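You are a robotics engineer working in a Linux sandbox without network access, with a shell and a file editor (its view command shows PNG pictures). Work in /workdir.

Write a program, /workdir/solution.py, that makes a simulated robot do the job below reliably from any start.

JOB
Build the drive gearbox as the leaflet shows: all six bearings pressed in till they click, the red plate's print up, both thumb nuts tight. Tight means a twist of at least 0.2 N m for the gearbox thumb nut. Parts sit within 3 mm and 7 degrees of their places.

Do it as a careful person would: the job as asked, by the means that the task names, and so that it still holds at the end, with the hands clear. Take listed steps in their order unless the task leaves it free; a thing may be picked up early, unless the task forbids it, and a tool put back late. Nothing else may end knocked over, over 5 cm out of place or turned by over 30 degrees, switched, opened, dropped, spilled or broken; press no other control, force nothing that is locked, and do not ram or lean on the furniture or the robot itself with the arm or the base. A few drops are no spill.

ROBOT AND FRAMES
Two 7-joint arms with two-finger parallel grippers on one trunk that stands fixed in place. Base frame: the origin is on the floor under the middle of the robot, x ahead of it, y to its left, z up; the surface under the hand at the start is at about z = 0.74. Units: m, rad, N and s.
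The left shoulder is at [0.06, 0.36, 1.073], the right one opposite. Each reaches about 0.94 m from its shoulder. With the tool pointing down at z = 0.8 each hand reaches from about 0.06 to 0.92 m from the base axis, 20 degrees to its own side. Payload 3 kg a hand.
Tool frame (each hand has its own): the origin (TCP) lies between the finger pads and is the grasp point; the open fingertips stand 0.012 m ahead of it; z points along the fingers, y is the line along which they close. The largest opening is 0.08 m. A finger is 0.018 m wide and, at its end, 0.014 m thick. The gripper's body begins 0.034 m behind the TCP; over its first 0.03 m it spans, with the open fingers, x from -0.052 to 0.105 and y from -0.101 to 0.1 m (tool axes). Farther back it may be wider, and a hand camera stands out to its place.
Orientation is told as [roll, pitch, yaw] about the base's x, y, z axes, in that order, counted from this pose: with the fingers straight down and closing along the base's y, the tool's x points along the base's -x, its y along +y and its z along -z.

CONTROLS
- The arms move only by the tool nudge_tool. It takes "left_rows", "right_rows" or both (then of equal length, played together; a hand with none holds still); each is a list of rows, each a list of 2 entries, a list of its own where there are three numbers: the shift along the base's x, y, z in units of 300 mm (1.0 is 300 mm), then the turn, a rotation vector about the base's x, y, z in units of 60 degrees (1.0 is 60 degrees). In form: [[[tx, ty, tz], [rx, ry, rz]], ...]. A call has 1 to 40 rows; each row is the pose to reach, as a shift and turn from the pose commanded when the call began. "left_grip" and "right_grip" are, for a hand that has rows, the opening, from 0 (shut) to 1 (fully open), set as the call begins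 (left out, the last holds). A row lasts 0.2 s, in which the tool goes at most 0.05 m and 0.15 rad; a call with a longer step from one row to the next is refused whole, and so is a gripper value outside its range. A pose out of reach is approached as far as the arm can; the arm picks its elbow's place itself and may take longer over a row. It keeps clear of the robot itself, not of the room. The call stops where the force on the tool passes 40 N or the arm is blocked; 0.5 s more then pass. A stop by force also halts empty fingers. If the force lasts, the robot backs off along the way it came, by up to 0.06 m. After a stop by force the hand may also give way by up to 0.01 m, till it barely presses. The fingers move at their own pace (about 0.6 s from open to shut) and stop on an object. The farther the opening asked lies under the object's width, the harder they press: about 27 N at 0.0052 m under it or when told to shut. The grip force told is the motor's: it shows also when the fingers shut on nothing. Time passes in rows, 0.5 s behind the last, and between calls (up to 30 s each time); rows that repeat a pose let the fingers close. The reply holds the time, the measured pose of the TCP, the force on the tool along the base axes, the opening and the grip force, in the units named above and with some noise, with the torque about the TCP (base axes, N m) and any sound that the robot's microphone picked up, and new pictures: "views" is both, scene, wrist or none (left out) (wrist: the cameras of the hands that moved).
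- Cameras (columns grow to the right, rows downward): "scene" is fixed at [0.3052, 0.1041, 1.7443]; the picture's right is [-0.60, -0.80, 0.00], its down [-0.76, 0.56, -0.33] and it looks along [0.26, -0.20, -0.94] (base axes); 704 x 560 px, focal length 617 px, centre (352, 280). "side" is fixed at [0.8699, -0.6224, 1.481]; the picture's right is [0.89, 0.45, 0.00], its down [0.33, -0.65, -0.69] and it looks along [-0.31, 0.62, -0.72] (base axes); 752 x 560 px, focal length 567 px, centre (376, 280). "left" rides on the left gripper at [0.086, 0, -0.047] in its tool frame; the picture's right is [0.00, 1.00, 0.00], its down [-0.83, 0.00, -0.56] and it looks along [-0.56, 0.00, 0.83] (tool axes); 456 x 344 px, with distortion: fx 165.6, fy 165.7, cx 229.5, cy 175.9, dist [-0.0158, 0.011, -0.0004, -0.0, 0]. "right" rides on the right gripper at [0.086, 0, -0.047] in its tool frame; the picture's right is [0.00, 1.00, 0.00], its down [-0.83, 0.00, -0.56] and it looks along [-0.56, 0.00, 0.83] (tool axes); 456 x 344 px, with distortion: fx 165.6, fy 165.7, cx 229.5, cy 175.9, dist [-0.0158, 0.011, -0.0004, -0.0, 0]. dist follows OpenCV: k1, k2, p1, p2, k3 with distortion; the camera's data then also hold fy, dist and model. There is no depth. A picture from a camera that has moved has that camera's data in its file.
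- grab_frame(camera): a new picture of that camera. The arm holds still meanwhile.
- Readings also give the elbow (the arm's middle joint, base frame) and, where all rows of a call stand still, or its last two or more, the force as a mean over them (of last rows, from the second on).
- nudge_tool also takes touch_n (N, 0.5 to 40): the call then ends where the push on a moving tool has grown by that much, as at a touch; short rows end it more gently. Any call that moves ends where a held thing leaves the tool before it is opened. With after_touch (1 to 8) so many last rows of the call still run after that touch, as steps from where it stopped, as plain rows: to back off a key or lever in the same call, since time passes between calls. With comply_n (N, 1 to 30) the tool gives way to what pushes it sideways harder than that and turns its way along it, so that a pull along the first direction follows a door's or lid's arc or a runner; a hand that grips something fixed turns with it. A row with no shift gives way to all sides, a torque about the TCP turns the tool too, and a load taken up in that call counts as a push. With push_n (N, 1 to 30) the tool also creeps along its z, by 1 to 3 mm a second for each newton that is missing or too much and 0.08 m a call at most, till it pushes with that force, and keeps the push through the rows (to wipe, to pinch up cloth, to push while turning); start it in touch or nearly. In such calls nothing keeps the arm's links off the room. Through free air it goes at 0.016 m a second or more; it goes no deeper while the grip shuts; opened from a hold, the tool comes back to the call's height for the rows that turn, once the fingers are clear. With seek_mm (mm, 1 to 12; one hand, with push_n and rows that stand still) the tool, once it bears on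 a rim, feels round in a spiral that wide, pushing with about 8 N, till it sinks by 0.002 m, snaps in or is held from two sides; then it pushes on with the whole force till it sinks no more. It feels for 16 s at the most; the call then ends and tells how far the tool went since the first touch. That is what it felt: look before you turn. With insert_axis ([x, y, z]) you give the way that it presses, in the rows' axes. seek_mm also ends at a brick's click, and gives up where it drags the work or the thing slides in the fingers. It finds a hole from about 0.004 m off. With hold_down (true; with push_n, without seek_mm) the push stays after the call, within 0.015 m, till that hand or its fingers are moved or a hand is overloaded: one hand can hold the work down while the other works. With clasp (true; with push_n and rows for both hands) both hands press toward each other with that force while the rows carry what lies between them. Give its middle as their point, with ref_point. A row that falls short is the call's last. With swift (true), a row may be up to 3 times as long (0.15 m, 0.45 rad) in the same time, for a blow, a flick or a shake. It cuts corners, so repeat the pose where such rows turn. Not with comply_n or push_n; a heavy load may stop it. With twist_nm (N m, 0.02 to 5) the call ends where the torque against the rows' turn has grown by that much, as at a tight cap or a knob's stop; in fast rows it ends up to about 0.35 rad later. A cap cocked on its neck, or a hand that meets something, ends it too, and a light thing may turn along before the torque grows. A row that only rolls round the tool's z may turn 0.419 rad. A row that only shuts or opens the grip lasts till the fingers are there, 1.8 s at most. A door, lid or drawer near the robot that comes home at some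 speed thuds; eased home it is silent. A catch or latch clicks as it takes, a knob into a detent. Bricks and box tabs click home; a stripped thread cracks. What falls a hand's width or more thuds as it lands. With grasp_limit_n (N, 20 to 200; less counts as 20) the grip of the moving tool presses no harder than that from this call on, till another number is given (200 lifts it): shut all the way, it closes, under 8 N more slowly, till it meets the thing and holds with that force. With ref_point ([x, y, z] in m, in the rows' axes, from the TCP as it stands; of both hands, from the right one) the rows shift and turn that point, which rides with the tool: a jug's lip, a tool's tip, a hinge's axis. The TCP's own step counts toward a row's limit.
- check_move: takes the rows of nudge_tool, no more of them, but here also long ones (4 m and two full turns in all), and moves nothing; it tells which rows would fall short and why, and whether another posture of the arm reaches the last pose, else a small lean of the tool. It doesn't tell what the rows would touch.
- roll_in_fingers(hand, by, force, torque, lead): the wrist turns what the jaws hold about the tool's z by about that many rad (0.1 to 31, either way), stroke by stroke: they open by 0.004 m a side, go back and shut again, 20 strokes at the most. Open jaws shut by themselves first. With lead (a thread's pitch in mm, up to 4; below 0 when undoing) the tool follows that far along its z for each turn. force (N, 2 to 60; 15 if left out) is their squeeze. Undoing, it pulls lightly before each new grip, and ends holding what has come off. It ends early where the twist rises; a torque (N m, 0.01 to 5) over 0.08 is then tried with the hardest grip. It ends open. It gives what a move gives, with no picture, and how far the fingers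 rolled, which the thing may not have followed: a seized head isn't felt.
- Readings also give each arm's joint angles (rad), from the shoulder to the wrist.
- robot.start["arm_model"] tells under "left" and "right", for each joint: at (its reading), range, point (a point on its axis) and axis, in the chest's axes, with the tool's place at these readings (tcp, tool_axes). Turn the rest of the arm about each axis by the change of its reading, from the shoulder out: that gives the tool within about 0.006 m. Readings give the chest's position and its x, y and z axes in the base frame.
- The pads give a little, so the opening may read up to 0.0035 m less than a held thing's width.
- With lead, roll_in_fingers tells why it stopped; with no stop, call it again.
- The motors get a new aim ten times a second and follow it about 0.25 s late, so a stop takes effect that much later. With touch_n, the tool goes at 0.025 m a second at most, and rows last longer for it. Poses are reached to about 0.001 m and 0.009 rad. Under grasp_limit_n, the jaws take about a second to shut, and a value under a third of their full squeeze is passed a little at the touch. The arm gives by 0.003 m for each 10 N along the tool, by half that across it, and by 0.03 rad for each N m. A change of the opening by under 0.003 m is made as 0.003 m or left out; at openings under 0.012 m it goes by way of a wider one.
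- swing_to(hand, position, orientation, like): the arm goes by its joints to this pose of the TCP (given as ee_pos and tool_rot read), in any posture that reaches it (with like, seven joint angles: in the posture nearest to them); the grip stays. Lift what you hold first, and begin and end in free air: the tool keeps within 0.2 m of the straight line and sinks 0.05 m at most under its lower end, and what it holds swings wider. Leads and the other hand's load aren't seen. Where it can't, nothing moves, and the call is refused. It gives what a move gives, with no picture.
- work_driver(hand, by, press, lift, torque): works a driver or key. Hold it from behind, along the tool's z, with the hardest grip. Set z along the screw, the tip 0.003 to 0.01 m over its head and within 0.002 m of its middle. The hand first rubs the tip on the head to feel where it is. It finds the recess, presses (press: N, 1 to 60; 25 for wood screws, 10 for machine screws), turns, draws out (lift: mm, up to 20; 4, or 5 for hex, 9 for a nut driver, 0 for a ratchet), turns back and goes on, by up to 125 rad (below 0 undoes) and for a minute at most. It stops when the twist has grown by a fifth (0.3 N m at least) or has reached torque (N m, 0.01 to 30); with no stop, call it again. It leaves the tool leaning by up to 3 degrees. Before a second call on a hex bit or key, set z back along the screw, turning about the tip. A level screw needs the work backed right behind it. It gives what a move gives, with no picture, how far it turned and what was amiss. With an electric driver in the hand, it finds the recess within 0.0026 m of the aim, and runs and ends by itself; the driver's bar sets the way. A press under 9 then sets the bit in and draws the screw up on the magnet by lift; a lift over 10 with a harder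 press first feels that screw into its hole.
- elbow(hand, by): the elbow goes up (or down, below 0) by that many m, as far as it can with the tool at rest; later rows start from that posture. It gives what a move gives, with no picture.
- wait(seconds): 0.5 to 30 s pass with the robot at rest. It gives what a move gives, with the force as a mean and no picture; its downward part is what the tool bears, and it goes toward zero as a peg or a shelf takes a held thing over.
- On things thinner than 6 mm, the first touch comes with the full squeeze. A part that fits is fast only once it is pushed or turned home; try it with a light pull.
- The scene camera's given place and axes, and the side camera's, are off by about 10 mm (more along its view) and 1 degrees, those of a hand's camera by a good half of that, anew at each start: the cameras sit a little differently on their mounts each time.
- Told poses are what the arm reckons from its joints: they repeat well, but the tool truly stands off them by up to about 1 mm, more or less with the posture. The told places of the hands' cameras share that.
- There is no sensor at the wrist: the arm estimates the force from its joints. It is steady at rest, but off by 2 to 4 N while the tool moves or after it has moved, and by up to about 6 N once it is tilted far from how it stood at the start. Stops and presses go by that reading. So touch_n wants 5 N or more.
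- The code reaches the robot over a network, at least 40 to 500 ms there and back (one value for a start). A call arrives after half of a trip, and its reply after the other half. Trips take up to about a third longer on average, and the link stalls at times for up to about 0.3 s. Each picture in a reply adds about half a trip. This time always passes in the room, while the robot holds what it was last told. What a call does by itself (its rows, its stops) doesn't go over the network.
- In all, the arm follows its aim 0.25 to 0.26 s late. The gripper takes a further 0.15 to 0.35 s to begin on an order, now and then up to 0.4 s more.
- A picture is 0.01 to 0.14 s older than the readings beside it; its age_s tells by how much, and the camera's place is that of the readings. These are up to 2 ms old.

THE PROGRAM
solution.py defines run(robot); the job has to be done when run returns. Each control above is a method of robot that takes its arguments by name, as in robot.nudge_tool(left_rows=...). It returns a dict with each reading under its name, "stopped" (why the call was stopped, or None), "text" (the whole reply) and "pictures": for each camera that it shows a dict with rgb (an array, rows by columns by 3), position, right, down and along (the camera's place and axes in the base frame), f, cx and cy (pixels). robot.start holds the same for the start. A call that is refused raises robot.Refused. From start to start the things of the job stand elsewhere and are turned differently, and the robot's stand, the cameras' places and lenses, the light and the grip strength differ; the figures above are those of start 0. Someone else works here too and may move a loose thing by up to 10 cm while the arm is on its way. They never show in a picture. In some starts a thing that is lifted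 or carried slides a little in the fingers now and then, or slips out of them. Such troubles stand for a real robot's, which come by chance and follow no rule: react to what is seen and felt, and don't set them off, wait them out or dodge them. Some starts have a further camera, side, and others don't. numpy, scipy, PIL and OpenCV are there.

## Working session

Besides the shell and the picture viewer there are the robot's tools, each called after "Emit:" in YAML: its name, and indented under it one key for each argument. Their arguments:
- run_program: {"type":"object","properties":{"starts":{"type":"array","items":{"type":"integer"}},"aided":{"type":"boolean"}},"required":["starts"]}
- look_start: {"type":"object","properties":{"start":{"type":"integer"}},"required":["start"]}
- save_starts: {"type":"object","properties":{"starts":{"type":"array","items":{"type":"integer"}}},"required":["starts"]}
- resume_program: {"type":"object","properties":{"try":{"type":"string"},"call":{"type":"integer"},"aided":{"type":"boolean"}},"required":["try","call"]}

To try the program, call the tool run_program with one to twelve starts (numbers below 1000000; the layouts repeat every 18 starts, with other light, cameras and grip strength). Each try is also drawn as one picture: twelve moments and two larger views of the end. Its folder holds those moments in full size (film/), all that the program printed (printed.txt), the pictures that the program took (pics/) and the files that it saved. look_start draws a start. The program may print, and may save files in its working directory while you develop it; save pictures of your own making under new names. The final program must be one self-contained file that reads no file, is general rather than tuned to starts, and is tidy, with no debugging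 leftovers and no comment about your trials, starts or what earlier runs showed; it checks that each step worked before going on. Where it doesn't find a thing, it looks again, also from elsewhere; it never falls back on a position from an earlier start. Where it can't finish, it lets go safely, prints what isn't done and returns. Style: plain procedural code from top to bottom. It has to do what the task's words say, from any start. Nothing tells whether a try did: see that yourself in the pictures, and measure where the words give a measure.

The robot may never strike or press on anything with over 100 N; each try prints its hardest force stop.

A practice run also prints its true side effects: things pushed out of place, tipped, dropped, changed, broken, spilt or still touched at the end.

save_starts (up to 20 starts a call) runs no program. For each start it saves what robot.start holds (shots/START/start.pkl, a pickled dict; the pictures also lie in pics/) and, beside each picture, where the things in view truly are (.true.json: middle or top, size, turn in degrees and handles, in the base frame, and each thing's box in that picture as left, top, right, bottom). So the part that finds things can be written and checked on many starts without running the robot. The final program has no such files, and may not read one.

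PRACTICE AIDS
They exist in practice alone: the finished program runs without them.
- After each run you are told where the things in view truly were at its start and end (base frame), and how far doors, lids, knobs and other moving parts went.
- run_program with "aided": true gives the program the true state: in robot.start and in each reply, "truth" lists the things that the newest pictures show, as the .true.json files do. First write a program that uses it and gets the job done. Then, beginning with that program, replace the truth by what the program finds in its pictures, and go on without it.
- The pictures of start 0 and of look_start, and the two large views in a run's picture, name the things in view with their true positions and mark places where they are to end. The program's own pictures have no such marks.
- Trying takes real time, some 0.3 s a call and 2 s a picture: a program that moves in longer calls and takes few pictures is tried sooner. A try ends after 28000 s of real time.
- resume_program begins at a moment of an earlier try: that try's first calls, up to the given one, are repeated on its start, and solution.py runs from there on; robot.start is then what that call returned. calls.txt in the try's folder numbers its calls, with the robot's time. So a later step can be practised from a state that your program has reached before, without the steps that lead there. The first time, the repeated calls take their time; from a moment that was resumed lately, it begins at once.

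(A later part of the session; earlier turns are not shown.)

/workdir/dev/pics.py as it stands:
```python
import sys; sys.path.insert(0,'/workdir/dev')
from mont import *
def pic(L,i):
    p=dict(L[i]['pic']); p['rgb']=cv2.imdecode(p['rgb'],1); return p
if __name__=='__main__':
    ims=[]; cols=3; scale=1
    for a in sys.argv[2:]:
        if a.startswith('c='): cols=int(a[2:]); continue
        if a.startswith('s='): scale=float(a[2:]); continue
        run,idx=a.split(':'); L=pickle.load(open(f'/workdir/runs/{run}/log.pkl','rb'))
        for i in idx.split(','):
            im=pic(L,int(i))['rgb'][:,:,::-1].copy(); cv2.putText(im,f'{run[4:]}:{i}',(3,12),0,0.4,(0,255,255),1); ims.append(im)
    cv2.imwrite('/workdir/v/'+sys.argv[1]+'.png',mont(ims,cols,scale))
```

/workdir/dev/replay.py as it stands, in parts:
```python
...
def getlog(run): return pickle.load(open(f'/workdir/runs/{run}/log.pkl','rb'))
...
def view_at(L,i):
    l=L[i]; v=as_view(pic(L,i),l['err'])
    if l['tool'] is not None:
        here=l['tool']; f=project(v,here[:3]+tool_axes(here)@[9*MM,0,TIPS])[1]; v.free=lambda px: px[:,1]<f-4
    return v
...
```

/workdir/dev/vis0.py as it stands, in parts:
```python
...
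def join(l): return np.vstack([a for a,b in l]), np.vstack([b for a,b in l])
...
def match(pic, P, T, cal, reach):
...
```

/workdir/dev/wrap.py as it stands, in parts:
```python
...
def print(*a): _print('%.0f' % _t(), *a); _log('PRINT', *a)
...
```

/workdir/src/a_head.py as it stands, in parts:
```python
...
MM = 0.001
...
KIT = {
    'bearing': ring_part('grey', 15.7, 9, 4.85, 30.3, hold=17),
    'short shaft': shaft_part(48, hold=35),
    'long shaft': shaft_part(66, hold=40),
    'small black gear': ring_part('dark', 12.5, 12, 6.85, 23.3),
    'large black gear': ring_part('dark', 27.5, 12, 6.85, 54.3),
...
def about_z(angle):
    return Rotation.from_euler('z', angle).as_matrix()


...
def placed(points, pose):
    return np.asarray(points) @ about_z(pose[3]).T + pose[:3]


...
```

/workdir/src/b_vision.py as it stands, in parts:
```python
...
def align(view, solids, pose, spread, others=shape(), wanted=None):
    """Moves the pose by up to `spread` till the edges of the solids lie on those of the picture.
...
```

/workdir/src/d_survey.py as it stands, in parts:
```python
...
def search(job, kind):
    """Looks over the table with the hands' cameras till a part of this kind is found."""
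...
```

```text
truly, at the start (base frame, m): gearbox base middle [0.522, 0.066, 0.771], turned -66.0 degrees; front plate middle [0.82, 0.057, 0.757], turned -88.0 degrees; short gear shaft middle [0.618, 0.385, 0.764], turned 61.0 degrees; short gear shaft middle [0.738, 0.124, 0.764], turned -23.0 degrees; long gear shaft middle [0.727, 0.25, 0.78], turned -98.0 degrees; small black gear middle [0.735, -0.129, 0.746], turned 151.0 degrees; large black gear middle [0.62, -0.208, 0.746], turned 79.0 degrees; small bronze gear middle [0.615, -0.107, 0.746], turned 79.0 degrees; large bronze gear middle [0.508, -0.119, 0.746], turned -8.0 degrees; white spacer middle [0.818, -0.147, 0.747], turned 47.0 degrees; white spacer middle [0.747, -0.079, 0.747], turned 40.0 degrees; blue standoff middle [0.645, 0.001, 0.755], turned -150.0 degrees; blue standoff middle [0.637, 0.127, 0.755], turned -31.0 degrees; gearbox bearing middle [0.651, 0.173, 0.745], turned -11.0 degrees; gearbox bearing middle [0.715, 0.384, 0.745], turned -30.0 degrees; gearbox bearing middle [0.676, 0.078, 0.745], turned 118.0 degrees
truly, at the end (base frame, m): gearbox base middle [0.522, 0.066, 0.771], turned -66.0 degrees; front plate middle [0.82, 0.057, 0.757], turned -88.0 degrees; short gear shaft middle [0.618, 0.385, 0.764], turned 61.0 degrees; short gear shaft middle [0.738, 0.124, 0.764], turned -23.0 degrees; long gear shaft middle [0.727, 0.25, 0.78], turned -98.0 degrees; small black gear middle [0.735, -0.129, 0.746], turned 151.0 degrees; large black gear middle [0.62, -0.208, 0.746], turned 79.0 degrees; small bronze gear middle [0.615, -0.107, 0.746], turned 79.0 degrees; large bronze gear middle [0.508, -0.119, 0.746], turned -8.0 degrees; white spacer middle [0.818,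 -0.147, 0.747], turned 47.0 degrees; white spacer middle [0.747, -0.079, 0.747], turned 40.0 degrees; blue standoff middle [0.645, 0.001, 0.755], turned -150.0 degrees; blue standoff middle [0.637, 0.127, 0.755], turned -31.0 degrees; gearbox bearing middle [0.651, 0.173, 0.745], turned -11.0 degrees; gearbox bearing middle [0.715, 0.384, 0.745], turned -30.0 degrees; gearbox bearing middle [0.475, 0.09, 0.759], turned -117.0 degrees
118 Step 1: the bearing does not slide home at IN.
171 Step 1: stopped in row 6 (right hand): the held thing left the tool; the commanded pose is now the measured one.
214 Step 1: the bearing does not slide home at IN.
278 Step 1: the bearing does not slide home at IN.
339 Step 1: the bearing does not slide home at IN.
397 Step 1: the bearing does not slide home at IN.
455 Step 1: the bearing does not slide home at IN.
515 Step 1: the bearing does not slide home at IN.
574 Step 1: the bearing does not slide home at IN.
622 Step 1: stopped in row 10 (right hand): the held thing left the tool; the commanded pose is now the measured one.
662 Step 1: the bearing does not slide home at IN.
708 Step 1: stopped in row 16 (right hand): the held thing left the tool; the commanded pose is now the measured one.
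714 Not done: bearing at IN.
714 Not done: bearing at MID.
714 Not done: bearing at OUT.
714 Not done: short shaft at IN.
714 Not done: short shaft at MID.
714 Not done: long shaft at OUT.
714 Not done: small black gear at IN.
714 Not done: large black gear at MID.
714 Not done: spacer at OUT.
714 Not done: spacer at IN.
714 Not done: small bronze gear at MID.
714 Not done: large bronze gear at OUT.
714 Not done: standoff at IN stud.
714 Not done: standoff at OUT stud.
714 Not done: plate at MID.
714 Not done: bearing at IN.
714 Not done: bearing at MID.
714 Not done: bearing at OUT.
714 Not done: nut at IN stud.
714 Not done: nut at OUT stud.

start 207: the program ran to its end; ended at 603 s after 250 calls; force stops 0; side effects: none; picture: runs/019_start207/film.png
truly, at the start (base frame, m): gearbox base middle [0.483, -0.242, 0.771], turned -3.0 degrees; front plate middle [0.764, -0.013, 0.757], turned -81.0 degrees; short gear shaft middle [0.57, 0.059, 0.764], turned -121.0 degrees; short gear shaft middle [0.628, 0.092, 0.764], turned -13.0 degrees; long gear shaft middle [0.65, 0.232, 0.78], turned -86.0 degrees; small black gear middle [0.54, 0.015, 0.746], turned -3.0 degrees; large black gear middle [0.389, -0.092, 0.746], turned -85.0 degrees; small bronze gear middle [0.446, 0.065, 0.746], turned -143.0 degrees; large bronze gear middle [0.709, -0.237, 0.746], turned 168.0 degrees; white spacer middle [0.528, -0.07, 0.747], turned -42.0 degrees; white spacer middle [0.614, -0.249, 0.747], turned 8.0 degrees; blue standoff middle [0.745, 0.145, 0.755], turned -92.0 degrees; blue standoff middle [0.597, -0.176, 0.755], turned -98.0 degrees; gearbox bearing middle [0.561, 0.156, 0.745], turned -103.0 degrees; gearbox bearing middle [0.614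, 0.011, 0.745], turned -82.0 degrees; gearbox bearing middle [0.593, -0.071, 0.745], turned -164.0 degrees
truly, at the end (base frame, m): gearbox base middle [0.483, -0.243, 0.771], turned -3.0 degrees; front plate middle [0.764, -0.013, 0.757], turned -81.0 degrees; short gear shaft middle [0.57, 0.059, 0.764], turned -121.0 degrees; short gear shaft middle [0.628, 0.092, 0.764], turned -13.0 degrees; long gear shaft middle [0.65, 0.232, 0.78], turned -86.0 degrees; small black gear middle [0.54, 0.015, 0.746], turned -3.0 degrees; large black gear middle [0.389, -0.092, 0.746], turned -85.0 degrees; small bronze gear middle [0.446, 0.065, 0.746], turned -143.0 degrees; large bronze gear middle [0.709, -0.237, 0.746], turned 168.0 degrees; white spacer middle [0.528, -0.07, 0.747], turned -42.0 degrees; white spacer middle [0.614, -0.249, 0.747], turned 8.0 degrees; blue standoff middle [0.745, 0.145, 0.755], turned -92.0 degrees; blue standoff middle [0.597, -0.176, 0.755], turned -98.0 degrees; gearbox bearing middle [0.561, 0.156, 0.745], turned -103.0 degrees; gearbox bearing middle [0.614, 0.011, 0.745], turned -82.0 degrees; gearbox bearing middle [0.621, -0.099, 0.745], turned 146.0 degrees
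112 Step 1: the bearing does not slide home at IN.
171 Step 1: the bearing does not slide home at IN.
231 Step 1: the bearing does not slide home at IN.
280 Step 1: stopped in row 6 (right hand): the held thing left the tool; the commanded pose is now the measured one.
321 Step 1: the bearing does not slide home at IN.
369 Step 1: the bearing is not between the fingers.
411 Step 1: the bearing does not slide home at IN.
467 Step 1: the bearing does not slide home at IN.
524 Step 1: the bearing does not slide home at IN.
581 Step 1: the bearing does not slide home at IN.
603 Not done: bearing at IN.
603 Not done: bearing at MID.
603 Not done: bearing at OUT.
603 Not done: short shaft at IN.
603 Not done: short shaft at MID.
603 Not done: long shaft at OUT.
603 Not done: small black gear at IN.
603 Not done: large black gear at MID.
603 Not done: spacer at OUT.
603 Not done: spacer at IN.
603 Not done: small bronze gear at MID.
603 Not done: large bronze gear at OUT.
603 Not done: standoff at IN stud.
603 Not done: standoff at OUT stud.
603 Not done: plate at MID.
603 Not done: bearing at IN.
603 Not done: bearing at MID.
603 Not done: bearing at OUT.
603 Not done: nut at IN stud.
603 Not done: nut at OUT stud.

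start 208: the program ran to its end; ended at 679 s after 268 calls; force stops 0; side effects: none; picture: runs/019_start208/film.png
truly, at the start (base frame, m): gearbox base middle [0.59, 0.015, 0.771], turned -90.0 degrees; front plate middle [0.778, -0.001, 0.757], turned -93.0 degrees; short gear shaft middle [0.5, 0.22, 0.764], turned 43.0 degrees; short gear shaft middle [0.484, -0.016, 0.764], turned 44.0 degrees; long gear shaft middle [0.649, 0.223, 0.78], turned -97.0 degrees; small black gear middle [0.5, -0.181, 0.746], turned 144.0 degrees; large black gear middle [0.847, -0.257, 0.746], turned 142.0 degrees; small bronze gear middle [0.702, 0.056, 0.746], turned 174.0 degrees; large bronze gear middle [0.748, -0.183, 0.746], turned -109.0 degrees; white spacer middle [0.593, -0.222, 0.747], turned 171.0 degrees; white spacer middle [0.495, -0.245, 0.747], turned -122.0 degrees; blue standoff middle [0.647, 0.142, 0.755], turned 179.0 degrees; blue standoff middle [0.643, 0.355, 0.755], turned 113.0 degrees; gearbox bearing middle [0.824, 0.27, 0.745], turned -41.0 degrees; gearbox bearing middle [0.541, 0.162, 0.745], turned 82.0 degrees; gearbox bearing middle [0.446, 0.121, 0.745], turned -17.0 degrees
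truly, at the end (base frame, m): gearbox base middle [0.59, 0.015, 0.771], turned -90.0 degrees; front plate middle [0.778, -0.001, 0.757], turned -93.0 degrees; short gear shaft middle [0.5, 0.22, 0.764], turned 43.0 degrees; short gear shaft middle [0.484, -0.016, 0.764], turned 44.0 degrees; long gear shaft middle [0.649, 0.223, 0.78], turned -97.0 degrees; small black gear middle [0.5, -0.181, 0.746], turned 144.0 degrees; large black gear middle [0.847, -0.257, 0.746], turned 142.0 degrees; small bronze gear middle [0.702, 0.056, 0.746], turned 174.0 degrees; large bronze gear middle [0.748, -0.183, 0.746], turned -109.0 degrees; white spacer middle [0.593, -0.222, 0.747], turned 171.0 degrees; white spacer middle [0.495, -0.245, 0.747], turned -122.0 degrees; blue standoff middle [0.647, 0.142, 0.755], turned 179.0 degrees; blue standoff middle [0.643, 0.355, 0.755], turned 113.0 degrees; gearbox bearing middle [0.824, 0.27, 0.745], turned -41.0 degrees; gearbox bearing middle [0.541, 0.162, 0.745], turned 82.0 degrees; gearbox bearing middle [0.571, 0.067, 0.761], turned 55.0 degrees
118 Step 1: the bearing does not slide home at IN.
179 Step 1: the bearing does not slide home at IN.
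239 Step 1: the bearing does not slide home at IN.
301 Step 1: the bearing does not slide home at IN.
363 Step 1: the bearing does not slide home at IN.
420 Step 1: the bearing does not slide home at IN.
477 Step 1: the bearing does not slide home at IN.
535 Step 1: the bearing does not slide home at IN.
596 Step 1: the bearing does not slide home at IN.
643 Step 1: stopped in row 16 (right hand): the held thing left the tool; the commanded pose is now the measured one.
673 Step 1: stopped in row 14 (right hand): the held thing left the tool; the commanded pose is now the measured one.
678 Not done: bearing at IN.
678 Not done: bearing at MID.
678 Not done: bearing at OUT.
678 Not done: short shaft at IN.
678 Not done: short shaft at MID.
678 Not done: long shaft at OUT.
678 Not done: small black gear at IN.
678 Not done: large black gear at MID.
678 Not done: spacer at OUT.
678 Not done: spacer at IN.
678 Not done: small bronze gear at MID.
678 Not done: large bronze gear at OUT.
678 Not done: standoff at IN stud.
678 Not done: standoff at OUT stud.
678 Not done: plate at MID.
678 Not done: bearing at IN.
678 Not done: bearing at MID.
678 Not done: bearing at OUT.
678 Not done: nut at IN stud.
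678 Not done: nut at OUT stud.

start 209: the program ran to its end; ended at 720 s after 284 calls; force stops 0; side effects: none; picture: runs/019_start209/film.png
truly, at the start (base frame, m): gearbox base middle [0.617, 0.001, 0.771], turned -92.0 degrees; front plate middle [0.772, 0.054, 0.757], turned -91.0 degrees; short gear shaft middle [0.577, 0.339, 0.764], turned -117.0 degrees; short gear shaft middle [0.564, 0.139, 0.764], turned -45.0 degrees; long gear shaft middle [0.663, 0.249, 0.78], turned -99.0 degrees; small black gear middle [0.698, -0.114, 0.746], turned 119.0 degrees; large black gear middle [0.541, -0.242, 0.746], turned 173.0 degrees; small bronze gear middle [0.416, -0.196, 0.746], turned -25.0 degrees; large bronze gear middle [0.652, -0.207, 0.746], turned -136.0 degrees; white spacer middle [0.626, -0.275, 0.747], turned -128.0 degrees; white spacer middle [0.777, -0.266, 0.747], turned -114.0 degrees; blue standoff middle [0.752, 0.205, 0.755], turned -98.0 degrees; blue standoff middle [0.804, 0.289, 0.755], turned 94.0 degrees; gearbox bearing middle [0.661, 0.384, 0.745], turned -77.0 degrees; gearbox bearing middle [0.497, 0.223, 0.745], turned 85.0 degrees; gearbox bearing middle [0.539, -0.092, 0.745], turned 37.0 degrees
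truly, at the end (base frame, m): gearbox base middle [0.618, 0.001, 0.771], turned -92.0 degrees; front plate middle [0.772, 0.054, 0.757], turned -91.0 degrees; short gear shaft middle [0.577, 0.339, 0.764], turned -117.0 degrees; short gear shaft middle [0.564, 0.139, 0.764], turned -45.0 degrees; long gear shaft middle [0.663, 0.249, 0.78], turned -99.0 degrees; small black gear middle [0.698, -0.114, 0.746], turned 119.0 degrees; large black gear middle [0.541, -0.242, 0.746], turned 173.0 degrees; small bronze gear middle [0.416, -0.196, 0.746], turned -25.0 degrees; large bronze gear middle [0.652, -0.207, 0.746], turned -136.0 degrees; white spacer middle [0.626, -0.275, 0.747], turned -128.0 degrees; white spacer middle [0.777, -0.266, 0.747], turned -114.0 degrees; blue standoff middle [0.752, 0.205, 0.755], turned -98.0 degrees; blue standoff middle [0.804, 0.289, 0.755], turned 94.0 degrees; gearbox bearing middle [0.661, 0.384, 0.745], turned -77.0 degrees; gearbox bearing middle [0.497, 0.223, 0.745], turned 85.0 degrees; gearbox bearing middle [0.499, -0.059, 0.745], turned 153.0 degrees
125 Step 1: the bearing does not slide home at IN.
177 Step 1: the bearing is not between the fingers.
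224 Step 1: the bearing does not slide home at IN.
286 Step 1: the bearing does not slide home at IN.
348 Step 1: the bearing does not slide home at IN.
409 Step 1: the bearing does not slide home at IN.
465 Step 1: the bearing does not slide home at IN.
526 Step 1: the bearing does not slide home at IN.
586 Step 1: the bearing does not slide home at IN.
640 Step 1: the bearing does not slide home at IN.
698 Step 1: the bearing does not slide home at IN.
719 Not done: bearing at IN.
719 Not done: bearing at MID.
719 Not done: bearing at OUT.
719 Not done: short shaft at IN.
719 Not done: short shaft at MID.
719 Not done: long shaft at OUT.
719 Not done: small black gear at IN.
719 Not done: large black gear at MID.
719 Not done: spacer at OUT.
719 Not done: spacer at IN.
719 Not done: small bronze gear at MID.
719 Not done: large bronze gear at OUT.
719 Not done: standoff at IN stud.
719 Not done: standoff at OUT stud.
719 Not done: plate at MID.
719 Not done: bearing at IN.
719 Not done: bearing at MID.
719 Not done: bearing at OUT.
719 Not done: nut at IN stud.
719 Not done: nut at OUT stud.

start 210: the program ran to its end; ended at 715 s after 303 calls; force stops 0; side effects: none; picture: runs/019_start210/film.png
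truly, at the start (base frame, m): gearbox base middle [0.55, 0.052, 0.771], turned 88.0 degrees; front plate middle [0.816, -0.055, 0.757], turned -87.0 degrees; short gear shaft middle [0.758, 0.096, 0.764], turned 112.0 degrees; short gear shaft middle [0.517, 0.205, 0.764], turned 135.0 degrees; long gear shaft middle [0.753, 0.187, 0.78], turned -91.0 degrees; small black gear middle [0.722, -0.135, 0.746], turned -54.0 degrees; large black gear middle [0.875, -0.328, 0.746], turned -169.0 degrees; small bronze gear middle [0.667, -0.051, 0.746], turned -87.0 degrees; large bronze gear middle [0.655, -0.231, 0.746], turned 167.0 degrees; white spacer middle [0.416, -0.126, 0.747], turned 75.0 degrees; white spacer middle [0.741, -0.013, 0.747], turned 103.0 degrees; blue standoff middle [0.741, 0.05, 0.755], turned 63.0 degrees; blue standoff middle [0.718, -0.074, 0.755], turned -161.0 degrees; gearbox bearing middle [0.717, 0.26, 0.745], turned -115.0 degrees; gearbox bearing middle [0.594, 0.186, 0.745], turned -97.0 degrees; gearbox bearing middle [0.497, 0.276, 0.745], turned 149.0 degrees
truly, at the end (base frame, m): gearbox base middle [0.55, 0.053, 0.771], turned 88.0 degrees; front plate middle [0.816, -0.055, 0.757], turned -87.0 degrees; short gear shaft middle [0.758, 0.096, 0.764], turned 112.0 degrees; short gear shaft middle [0.517, 0.205, 0.764], turned 135.0 degrees; long gear shaft middle [0.753, 0.187, 0.78], turned -91.0 degrees; small black gear middle [0.722, -0.135, 0.746], turned -54.0 degrees; large black gear middle [0.875, -0.328, 0.746], turned -169.0 degrees; small bronze gear middle [0.667, -0.051, 0.746], turned -87.0 degrees; large bronze gear middle [0.655, -0.231, 0.746], turned 167.0 degrees; white spacer middle [0.416, -0.126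, 0.747], turned 75.0 degrees; white spacer middle [0.741, -0.013, 0.747], turned 103.0 degrees; blue standoff middle [0.741, 0.05, 0.755], turned 63.0 degrees; blue standoff middle [0.718, -0.074, 0.755], turned -161.0 degrees; gearbox bearing middle [0.717, 0.26, 0.745], turned -115.0 degrees; gearbox bearing middle [0.594, 0.186, 0.745], turned -97.0 degrees; gearbox bearing middle [0.44, 0.02, 0.745], turned 39.0 degrees
110 Step 1: the bearing does not slide home at IN.
166 Step 1: the bearing does not slide home at IN.
224 Step 1: the bearing does not slide home at IN.
282 Step 1: the bearing does not slide home at IN.
340 Step 1: the bearing does not slide home at IN.
399 Step 1: the bearing does not slide home at IN.
452 Step 1: the bearing does not slide home at IN.
497 Step 1: the bearing is not between the fingers.
535 Step 1: the bearing does not slide home at IN.
591 Step 1: the bearing does not slide home at IN.
642 Step 1: the bearing does not slide home at IN.
694 Step 1: the bearing does not slide home at IN.
714 Not done: bearing at IN.
714 Not done: bearing at MID.
714 Not done: bearing at OUT.
714 Not done: short shaft at IN.
714 Not done: short shaft at MID.
714 Not done: long shaft at OUT.
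714 Not done: small black gear at IN.
714 Not done: large black gear at MID.
714 Not done: spacer at OUT.
714 Not done: spacer at IN.
714 Not done: small bronze gear at MID.
714 Not done: large bronze gear at OUT.
714 Not done: standoff at IN stud.
714 Not done: standoff at OUT stud.
714 Not done: plate at MID.
714 Not done: bearing at IN.
714 Not done: bearing at MID.
714 Not done: bearing at OUT.
714 Not done: nut at IN stud.
714 Not done: nut at OUT stud.

start 211: the program ran to its end; ended at 688 s after 280 calls; force stops 0; side effects: none; picture: runs/019_start211/film.png
truly, at the start (base frame, m): gearbox base middle [0.503, 0.042, 0.771], turned 37.0 degrees; front plate middle [0.776, 0.073, 0.757], turned -83.0 degrees; short gear shaft middle [0.697, 0.261, 0.764], turned 76.0 degrees; short gear shaft middle [0.642, 0.355, 0.764], turned 110.0 degrees; long gear shaft middle [0.665, 0.197, 0.78], turned -83.0 degrees; small black gear middle [0.701, -0.269, 0.746], turned -179.0 degrees; large black gear middle [0.526, -0.189, 0.746], turned -62.0 degrees; small bronze gear middle [0.736, -0.223, 0.746], turned -2.0 degrees; large bronze gear middle [0.653, -0.204, 0.746], turned 177.0 degrees; white spacer middle [0.524, -0.265, 0.747], turned -19.0 degrees; white spacer middle [0.636, -0.05, 0.747], turned 177.0 degrees; blue standoff middle [0.456, 0.241, 0.755], turned 33.0 degrees; blue standoff middle [0.599, -0.105, 0.755], turned 155.0 degrees; gearbox bearing middle [0.554, 0.352, 0.745], turned -59.0 degrees; gearbox bearing middle [0.686, 0.006, 0.745], turned -25.0 degrees; gearbox bearing middle [0.8, 0.312, 0.745], turned -5.0 degrees
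truly, at the end (base frame, m): gearbox base middle [0.502, 0.042, 0.771], turned 37.0 degrees; front plate middle [0.776, 0.073, 0.757], turned -83.0 degrees; short gear shaft middle [0.697, 0.261, 0.764], turned 76.0 degrees; short gear shaft middle [0.642, 0.355, 0.764], turned 110.0 degrees; long gear shaft middle [0.665, 0.197, 0.78], turned -83.0 degrees; small black gear middle [0.701, -0.269, 0.746], turned -179.0 degrees; large black gear middle [0.526, -0.189, 0.746], turned -62.0 degrees; small bronze gear middle [0.736, -0.223, 0.746], turned -2.0 degrees; large bronze gear middle [0.653, -0.204, 0.746], turned 177.0 degrees; white spacer middle [0.524, -0.265, 0.747], turned -19.0 degrees; white spacer middle [0.636, -0.05, 0.747], turned 177.0 degrees; blue standoff middle [0.456, 0.241, 0.755], turned 33.0 degrees; blue standoff middle [0.599, -0.105, 0.755], turned 155.0 degrees; gearbox bearing middle [0.359, -0.041, 0.745], turned -100.0 degrees; gearbox bearing middle [0.379, 0.079, 0.745], turned -21.0 degrees; gearbox bearing middle [0.8, 0.312, 0.745], turned -5.0 degrees
121 Step 1: the bearing does not slide home at IN.
180 Step 1: the bearing does not slide home at IN.
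244 Step 1: the bearing does not slide home at IN.
304 Step 1: the bearing does not slide home at IN.
366 Step 1: the bearing does not slide home at IN.
426 Step 1: the bearing does not slide home at IN.
488 Step 1: the bearing does not slide home at IN.
549 Step 1: the bearing does not slide home at IN.
606 Step 1: the bearing does not slide home at IN.
664 Step 1: the bearing does not slide home at IN.
688 Not done: bearing at IN.
688 Not done: bearing at MID.
688 Not done: bearing at OUT.
688 Not done: short shaft at IN.
688 Not done: short shaft at MID.
688 Not done: long shaft at OUT.
688 Not done: small black gear at IN.
688 Not done: large black gear at MID.
688 Not done: spacer at OUT.
688 Not done: spacer at IN.
688 Not done: small bronze gear at MID.
688 Not done: large bronze gear at OUT.
688 Not done: standoff at IN stud.
688 Not done: standoff at OUT stud.
688 Not done: plate at MID.
688 Not done: bearing at IN.
688 Not done: bearing at MID.
688 Not done: bearing at OUT.
688 Not done: nut at IN stud.
688 Not done: nut at OUT stud.
```

```bash
cd /workdir
cat > dev/slips.py <<'E'
import sys,glob,re
for f in sorted(glob.glob('/workdir/runs/%s*/out.txt'%sys.argv[1])):
    ls=open(f).read().split('\n'); t0=None; n=0; ctx=''; moves=[]
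    for k,l in enumerate(ls):
        m=re.match(r'\s*([\d.]+)\s+(.*)',l)
        if not m: continue
        t,r=float(m[1]),re.sub(' +',' ',m[2])
        if r.startswith('offset'): t0=t; n+=1; moves=[]; ctx='carry'
        if r.startswith('> install'): inst=r[10:]
        if r.startswith('> ') and t0: ctx=r.split()[1]
        if r.startswith('. '): moves.append(r)
        if r.startswith('. ') and 'stopped in' in r and 'left the tool' in ls[k+1]+l:
            p=lambda s: re.search(r'\[([^]]*)\]',s)[1]
            print(f.split('/')[3][4:],inst,'take',n,'dt %.1f'%(t-t0),ctx,'| from',p(moves[-2]) if len(moves)>1 else 'grasp','to',p(r),'rows',r.split()[2],re.search(r'row \d+',r) and re.search(r'row \d+',r)[0],re.search(r'w[\d.]+ g\d+',r)[0])
    print('   ',f.split('/')[3][4:],'takes',n)
E
python dev/slips.py 019
```

```text
    start200 takes 11
start201 bearing@IN take 1 dt 4.4 enter | from 590. -43.6 832.3 to 590.6 -41.9 781.5 rows 4 row 4 w0.0 g30
start201 bearing@IN take 2 dt 54.8 enter | from 589.5 -41.7 779.1 to 589.3 -41.9 821.8 rows 6 row 4 w0.0 g32
    start201 takes 7
    start202 takes 1
    start203 takes 10
start204 bearing@IN take 2 dt 0.0 carry | from grasp to 543.2 -78.9 833.4 rows 8 row 8 w0.0 g26
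    start204 takes 8
start205 bearing@IN take 2 dt 20.8 put_down | from 500.1 61. 837.6 to 453.1 169.7 780.9 rows 10 row 8 w0.0 g28
start205 bearing@IN take 7 dt 0.0 carry | from grasp to 418.3 8.1 786.9 rows 26 row 11 w0.0 g26
start205 bearing@IN take 8 dt 0.0 carry | from grasp to 420.1 9.2 780.7 rows 27 row 6 w0.0 g28
start205 bearing@IN take 10 dt 14.8 recover | from 502.5 61.1 770.6 to 501.6 60.8 833.7 rows 17 row 17 w0.0 g28
    start205 takes 10
start206 bearing@IN take 2 dt 0.0 carry | from grasp to  430.5 -104.8 777.2 rows 21 row 6 w0.0 g27
start206 bearing@IN take 10 dt 0.0 carry | from grasp to 437.4 80.7 798.  rows 19 row 10 w0.0 g27
start206 bearing@IN take 12 dt 0.0 carry | from grasp to 490.2 98.5 829.5 rows 19 row 16 w0.0 g26
    start206 takes 12
start207 bearing@IN take 4 dt 0.0 carry | from grasp to 459.3 -55.3 775.9 rows 26 row 6 w0.0 g24
    start207 takes 9
start208 bearing@IN take 10 dt 0.0 carry | from grasp to 591.4 59.4 832.3 rows 16 row 16 w0.0 g29
start208 bearing@IN take 11 dt 0.0 carry | from grasp to 587.5 61.9 831.6 rows 15 row 14 w0.0 g31
    start208 takes 11
    start209 takes 10
    start210 takes 11
    start211 takes 10
```

```bash
cd /workdir; cat > dev/t17.py <<'E'
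exec(open('/workdir/dev/replay.py').read())
for s in range(200,212):
    L=getlog('019_start%d'%s); out=[]; fl=set()
    for i,l in enumerate(L):
        for t in l['truth'] or []:
            if t['tilt']>3 and 'base' not in t['name']: fl.add((t['name'][-7:],tuple(t['centre']),t['tilt']))
        if l['tag']!='aim_at' or not l['held']: continue
        v=view_at(L,i); off=l['held'][1]; p=np.r_[placed(off[:3],l['tool']),l['tool'][3]]
        q,c=align(v,KIT['bearing'].shape,p,[6*MM,0.01*MM,6*MM,0]) if 0 else align(v,KIT['bearing'].shape,p,[5*MM,5*MM,5*MM,0])
        d=(q-p)[:3]@about_z(l['tool'][3])*1e3; out.append('(%.1f %.1f c%.2f)'%(d[0],d[2],c))
    print(s,' '.join(out)); print('    ',list(fl)[:5])
print(L[0]['truth'][2])
E
python dev/t17.py; for s in 201 204 205 206 207 208 203; do echo -n "$s put_down z: "; grep -B1 "> let_go" runs/019_start$s/out.txt | grep -oE "\[ *[0-9.]+ +-?[0-9.]+ +7[0-9.]+ *\]" | awk '{gsub(/[\[\]]/,""); printf "%s ",$3}'; echo -n " | offs "; grep -oE "offset \[.*\]" runs/019_start$s/out.txt | sed 's/[][]/ /g' | awk '{printf "%s ",$4}'; echo; done
```

```text
200 (1.7 -0.9 c0.23) (-0.3 -1.0 c0.19) (-0.3 -1.1 c0.19) (0.5 -1.3 c0.19) (-0.1 -0.8 c0.18) (-0.1 -1.1 c0.19) (-1.0 -0.8 c0.18) (-0.8 -1.0 c0.19) (-0.4 -0.9 c0.19) (-0.4 -0.8 c0.19) (0.4 -1.1 c0.19)
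     []
201 (0.6 -0.3 c0.19) (0.9 -0.4 c0.25) (0.6 -0.2 c0.27) (0.0 1.7 c0.27) (1.2 0.3 c0.26) (1.3 0.2 c0.26) (1.1 -0.1 c0.26) (0.5 0.4 c0.27) (0.7 0.5 c0.26) (0.5 -0.0 c0.26) (0.2 0.2 c0.27)
     []
202 (1.7 -1.1 c0.25)
     []
203 (0.3 -0.4 c0.30) (0.9 -0.2 c0.24) (0.8 -0.3 c0.25) (0.8 0.1 c0.25) (1.0 -0.3 c0.24) (0.9 -0.1 c0.25) (0.3 0.1 c0.25) (1.3 -0.7 c0.24) (0.8 -0.5 c0.24) (0.4 0.4 c0.25)
     []
204 (0.6 -0.3 c0.18) (0.9 -0.1 c0.24) (2.5 -0.3 c0.20) (0.8 0.0 c0.19) (0.9 -0.1 c0.18) (0.1 0.1 c0.19) (0.9 -0.3 c0.19) (0.6 -0.3 c0.18) (0.2 -0.3 c0.19) (0.9 -0.7 c0.19) (0.7 -0.9 c0.19) (0.4 0.4 c0.19) (0.5 0.2 c0.19)
     []
205 (0.5 0.3 c0.21) (4.1 -0.2 c0.28) (4.5 -0.4 c0.28) (4.3 -0.5 c0.28) (4.8 -0.4 c0.28) (4.4 -0.5 c0.28) (3.7 0.2 c0.28) (4.6 -0.2 c0.28)
     []
206 (2.7 -1.0 c0.22) (-1.0 -0.6 c0.27) (-1.5 0.2 c0.27) (-0.9 0.2 c0.26) (-0.9 0.2 c0.26) (-1.4 0.4 c0.26) (-1.2 -0.0 c0.26) (-0.9 -0.3 c0.26) (-1.0 0.0 c0.26)
     []
207 (3.0 -1.3 c0.22) (0.1 -0.0 c0.24) (0.4 0.3 c0.24) (0.3 -0.3 c0.24) (-0.6 -0.1 c0.25) (-0.2 -0.7 c0.24) (0.4 -0.8 c0.24) (-0.5 0.1 c0.24)
     []
208 (1.1 -0.5 c0.25) (1.0 -0.9 c0.24) (0.9 -0.3 c0.26) (1.5 -0.2 c0.25) (1.6 -0.1 c0.26) (1.7 -0.1 c0.25) (1.3 -0.0 c0.25) (1.4 0.2 c0.24) (1.9 -0.2 c0.25)
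     [('bearing', (0.571, 0.067, 0.761), 9)]
209 (0.4 0.5 c0.21) (2.6 -0.6 c0.24) (2.5 -0.3 c0.24) (3.2 -1.0 c0.24) (3.2 -0.5 c0.24) (2.6 -0.6 c0.25) (3.0 -1.0 c0.24) (2.2 -0.6 c0.24) (3.0 -1.5 c0.24) (1.9 -0.2 c0.24)
     []
210 (0.3 -0.4 c0.22) (-0.0 -0.2 c0.22) (-0.2 -0.3 c0.22) (-0.5 0.0 c0.23) (-1.3 0.2 c0.22) (-0.9 0.2 c0.22) (-0.8 0.0 c0.22) (-1.0 -0.3 c0.22) (0.0 -0.6 c0.22) (-0.2 -0.2 c0.22) (-0.3 0.0 c0.23)
     []
211 (2.6 -1.2 c0.18) (2.5 -1.2 c0.18) (2.8 -4.1 c0.18) (1.5 -0.7 c0.18) (1.9 -0.7 c0.19) (1.6 0.3 c0.18) (1.7 0.1 c0.18) (1.5 -0.5 c0.18) (1.8 -0.6 c0.18) (2.1 -0.0 c0.18)
     []
{'name': 'short gear shaft', 'centre': [0.697, 0.261, 0.764], 'size': [0.015, 0.013, 0.048], 'yaw': 76.0, 'tilt': 0, 'foot_top_z': [0.74, 0.788]}
201 put_down z: 756.2 757.1 755.7 756.4 755.4  | offs -17.3 -17. -17.3 -17.7 -16.9 -17.3 -17.1 
204 put_down z: 758. 756.1 756.6 756.9 757.7 756.9 756.3  | offs -18. -17.5 -16.3 -16.8 -16.8 -17.5 -16.8 -16.5 
205 put_down z: 756.3 757. 757.6 756.8 758.2 757.2  | offs -16.9 -17.9 -16.8 -17.6 -16.9 -17.7 -16.4 -17.6 -17.1 -17.1 
206 put_down z: 757.8 756.5 756.4 756.2 756.6 756.9 756.4 757. 756.8  | offs -17.4 -17.4 -16.4 -16.3 -16.4 -16.8 -16.7 -16.3 -16.5 -16.8 -16.9 -16.9 
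207 put_down z: 757.4 756.7 757.2 756.8 756.3 757.1 757. 757.4  | offs -17. -17.1 -17.2 -16.9 -16.8 -16.7 -17.1 -17.3 -17.6 
208 put_down z: 756.5 758. 757. 757.2 756.9 757. 757.3 757.3 757.3  | offs -16.6 -17.4 -17. -17.4 -16.9 -17.3 -17.2 -17.4 -17.2 -17. -16.2 
203 put_down z: 757.2 756.9 757.4 756.6 757.4 756.4 756.8 756.7 757.4 757.8  | offs -17.3 -16.8 -17.3 -16.7 -17.5 -16.6 -16.8 -16.5 -17.2 -18. 
```

```bash
cd /workdir; wc -l src/*.py; cat build.sh
```

```text
  179 src/a_head.py
  209 src/b_vision.py
  193 src/c_motion.py
  251 src/d_survey.py
  123 src/e_plan.py
  227 src/f_handle.py
  106 src/g_run.py
 1288 total
#!/bin/sh
# build.sh            -> final program;  build.sh dev [extra.py] -> with logging
cd /workdir; cat src/*.py > solution.py
if [ "$1" = dev ]; then shift; cat "$@" dev/wrap.py >> solution.py; fi
python -m pyflakes solution.py 2>/dev/null | head; python -c "import ast;ast.parse(open('solution.py').read())"; wc -l solution.py
```

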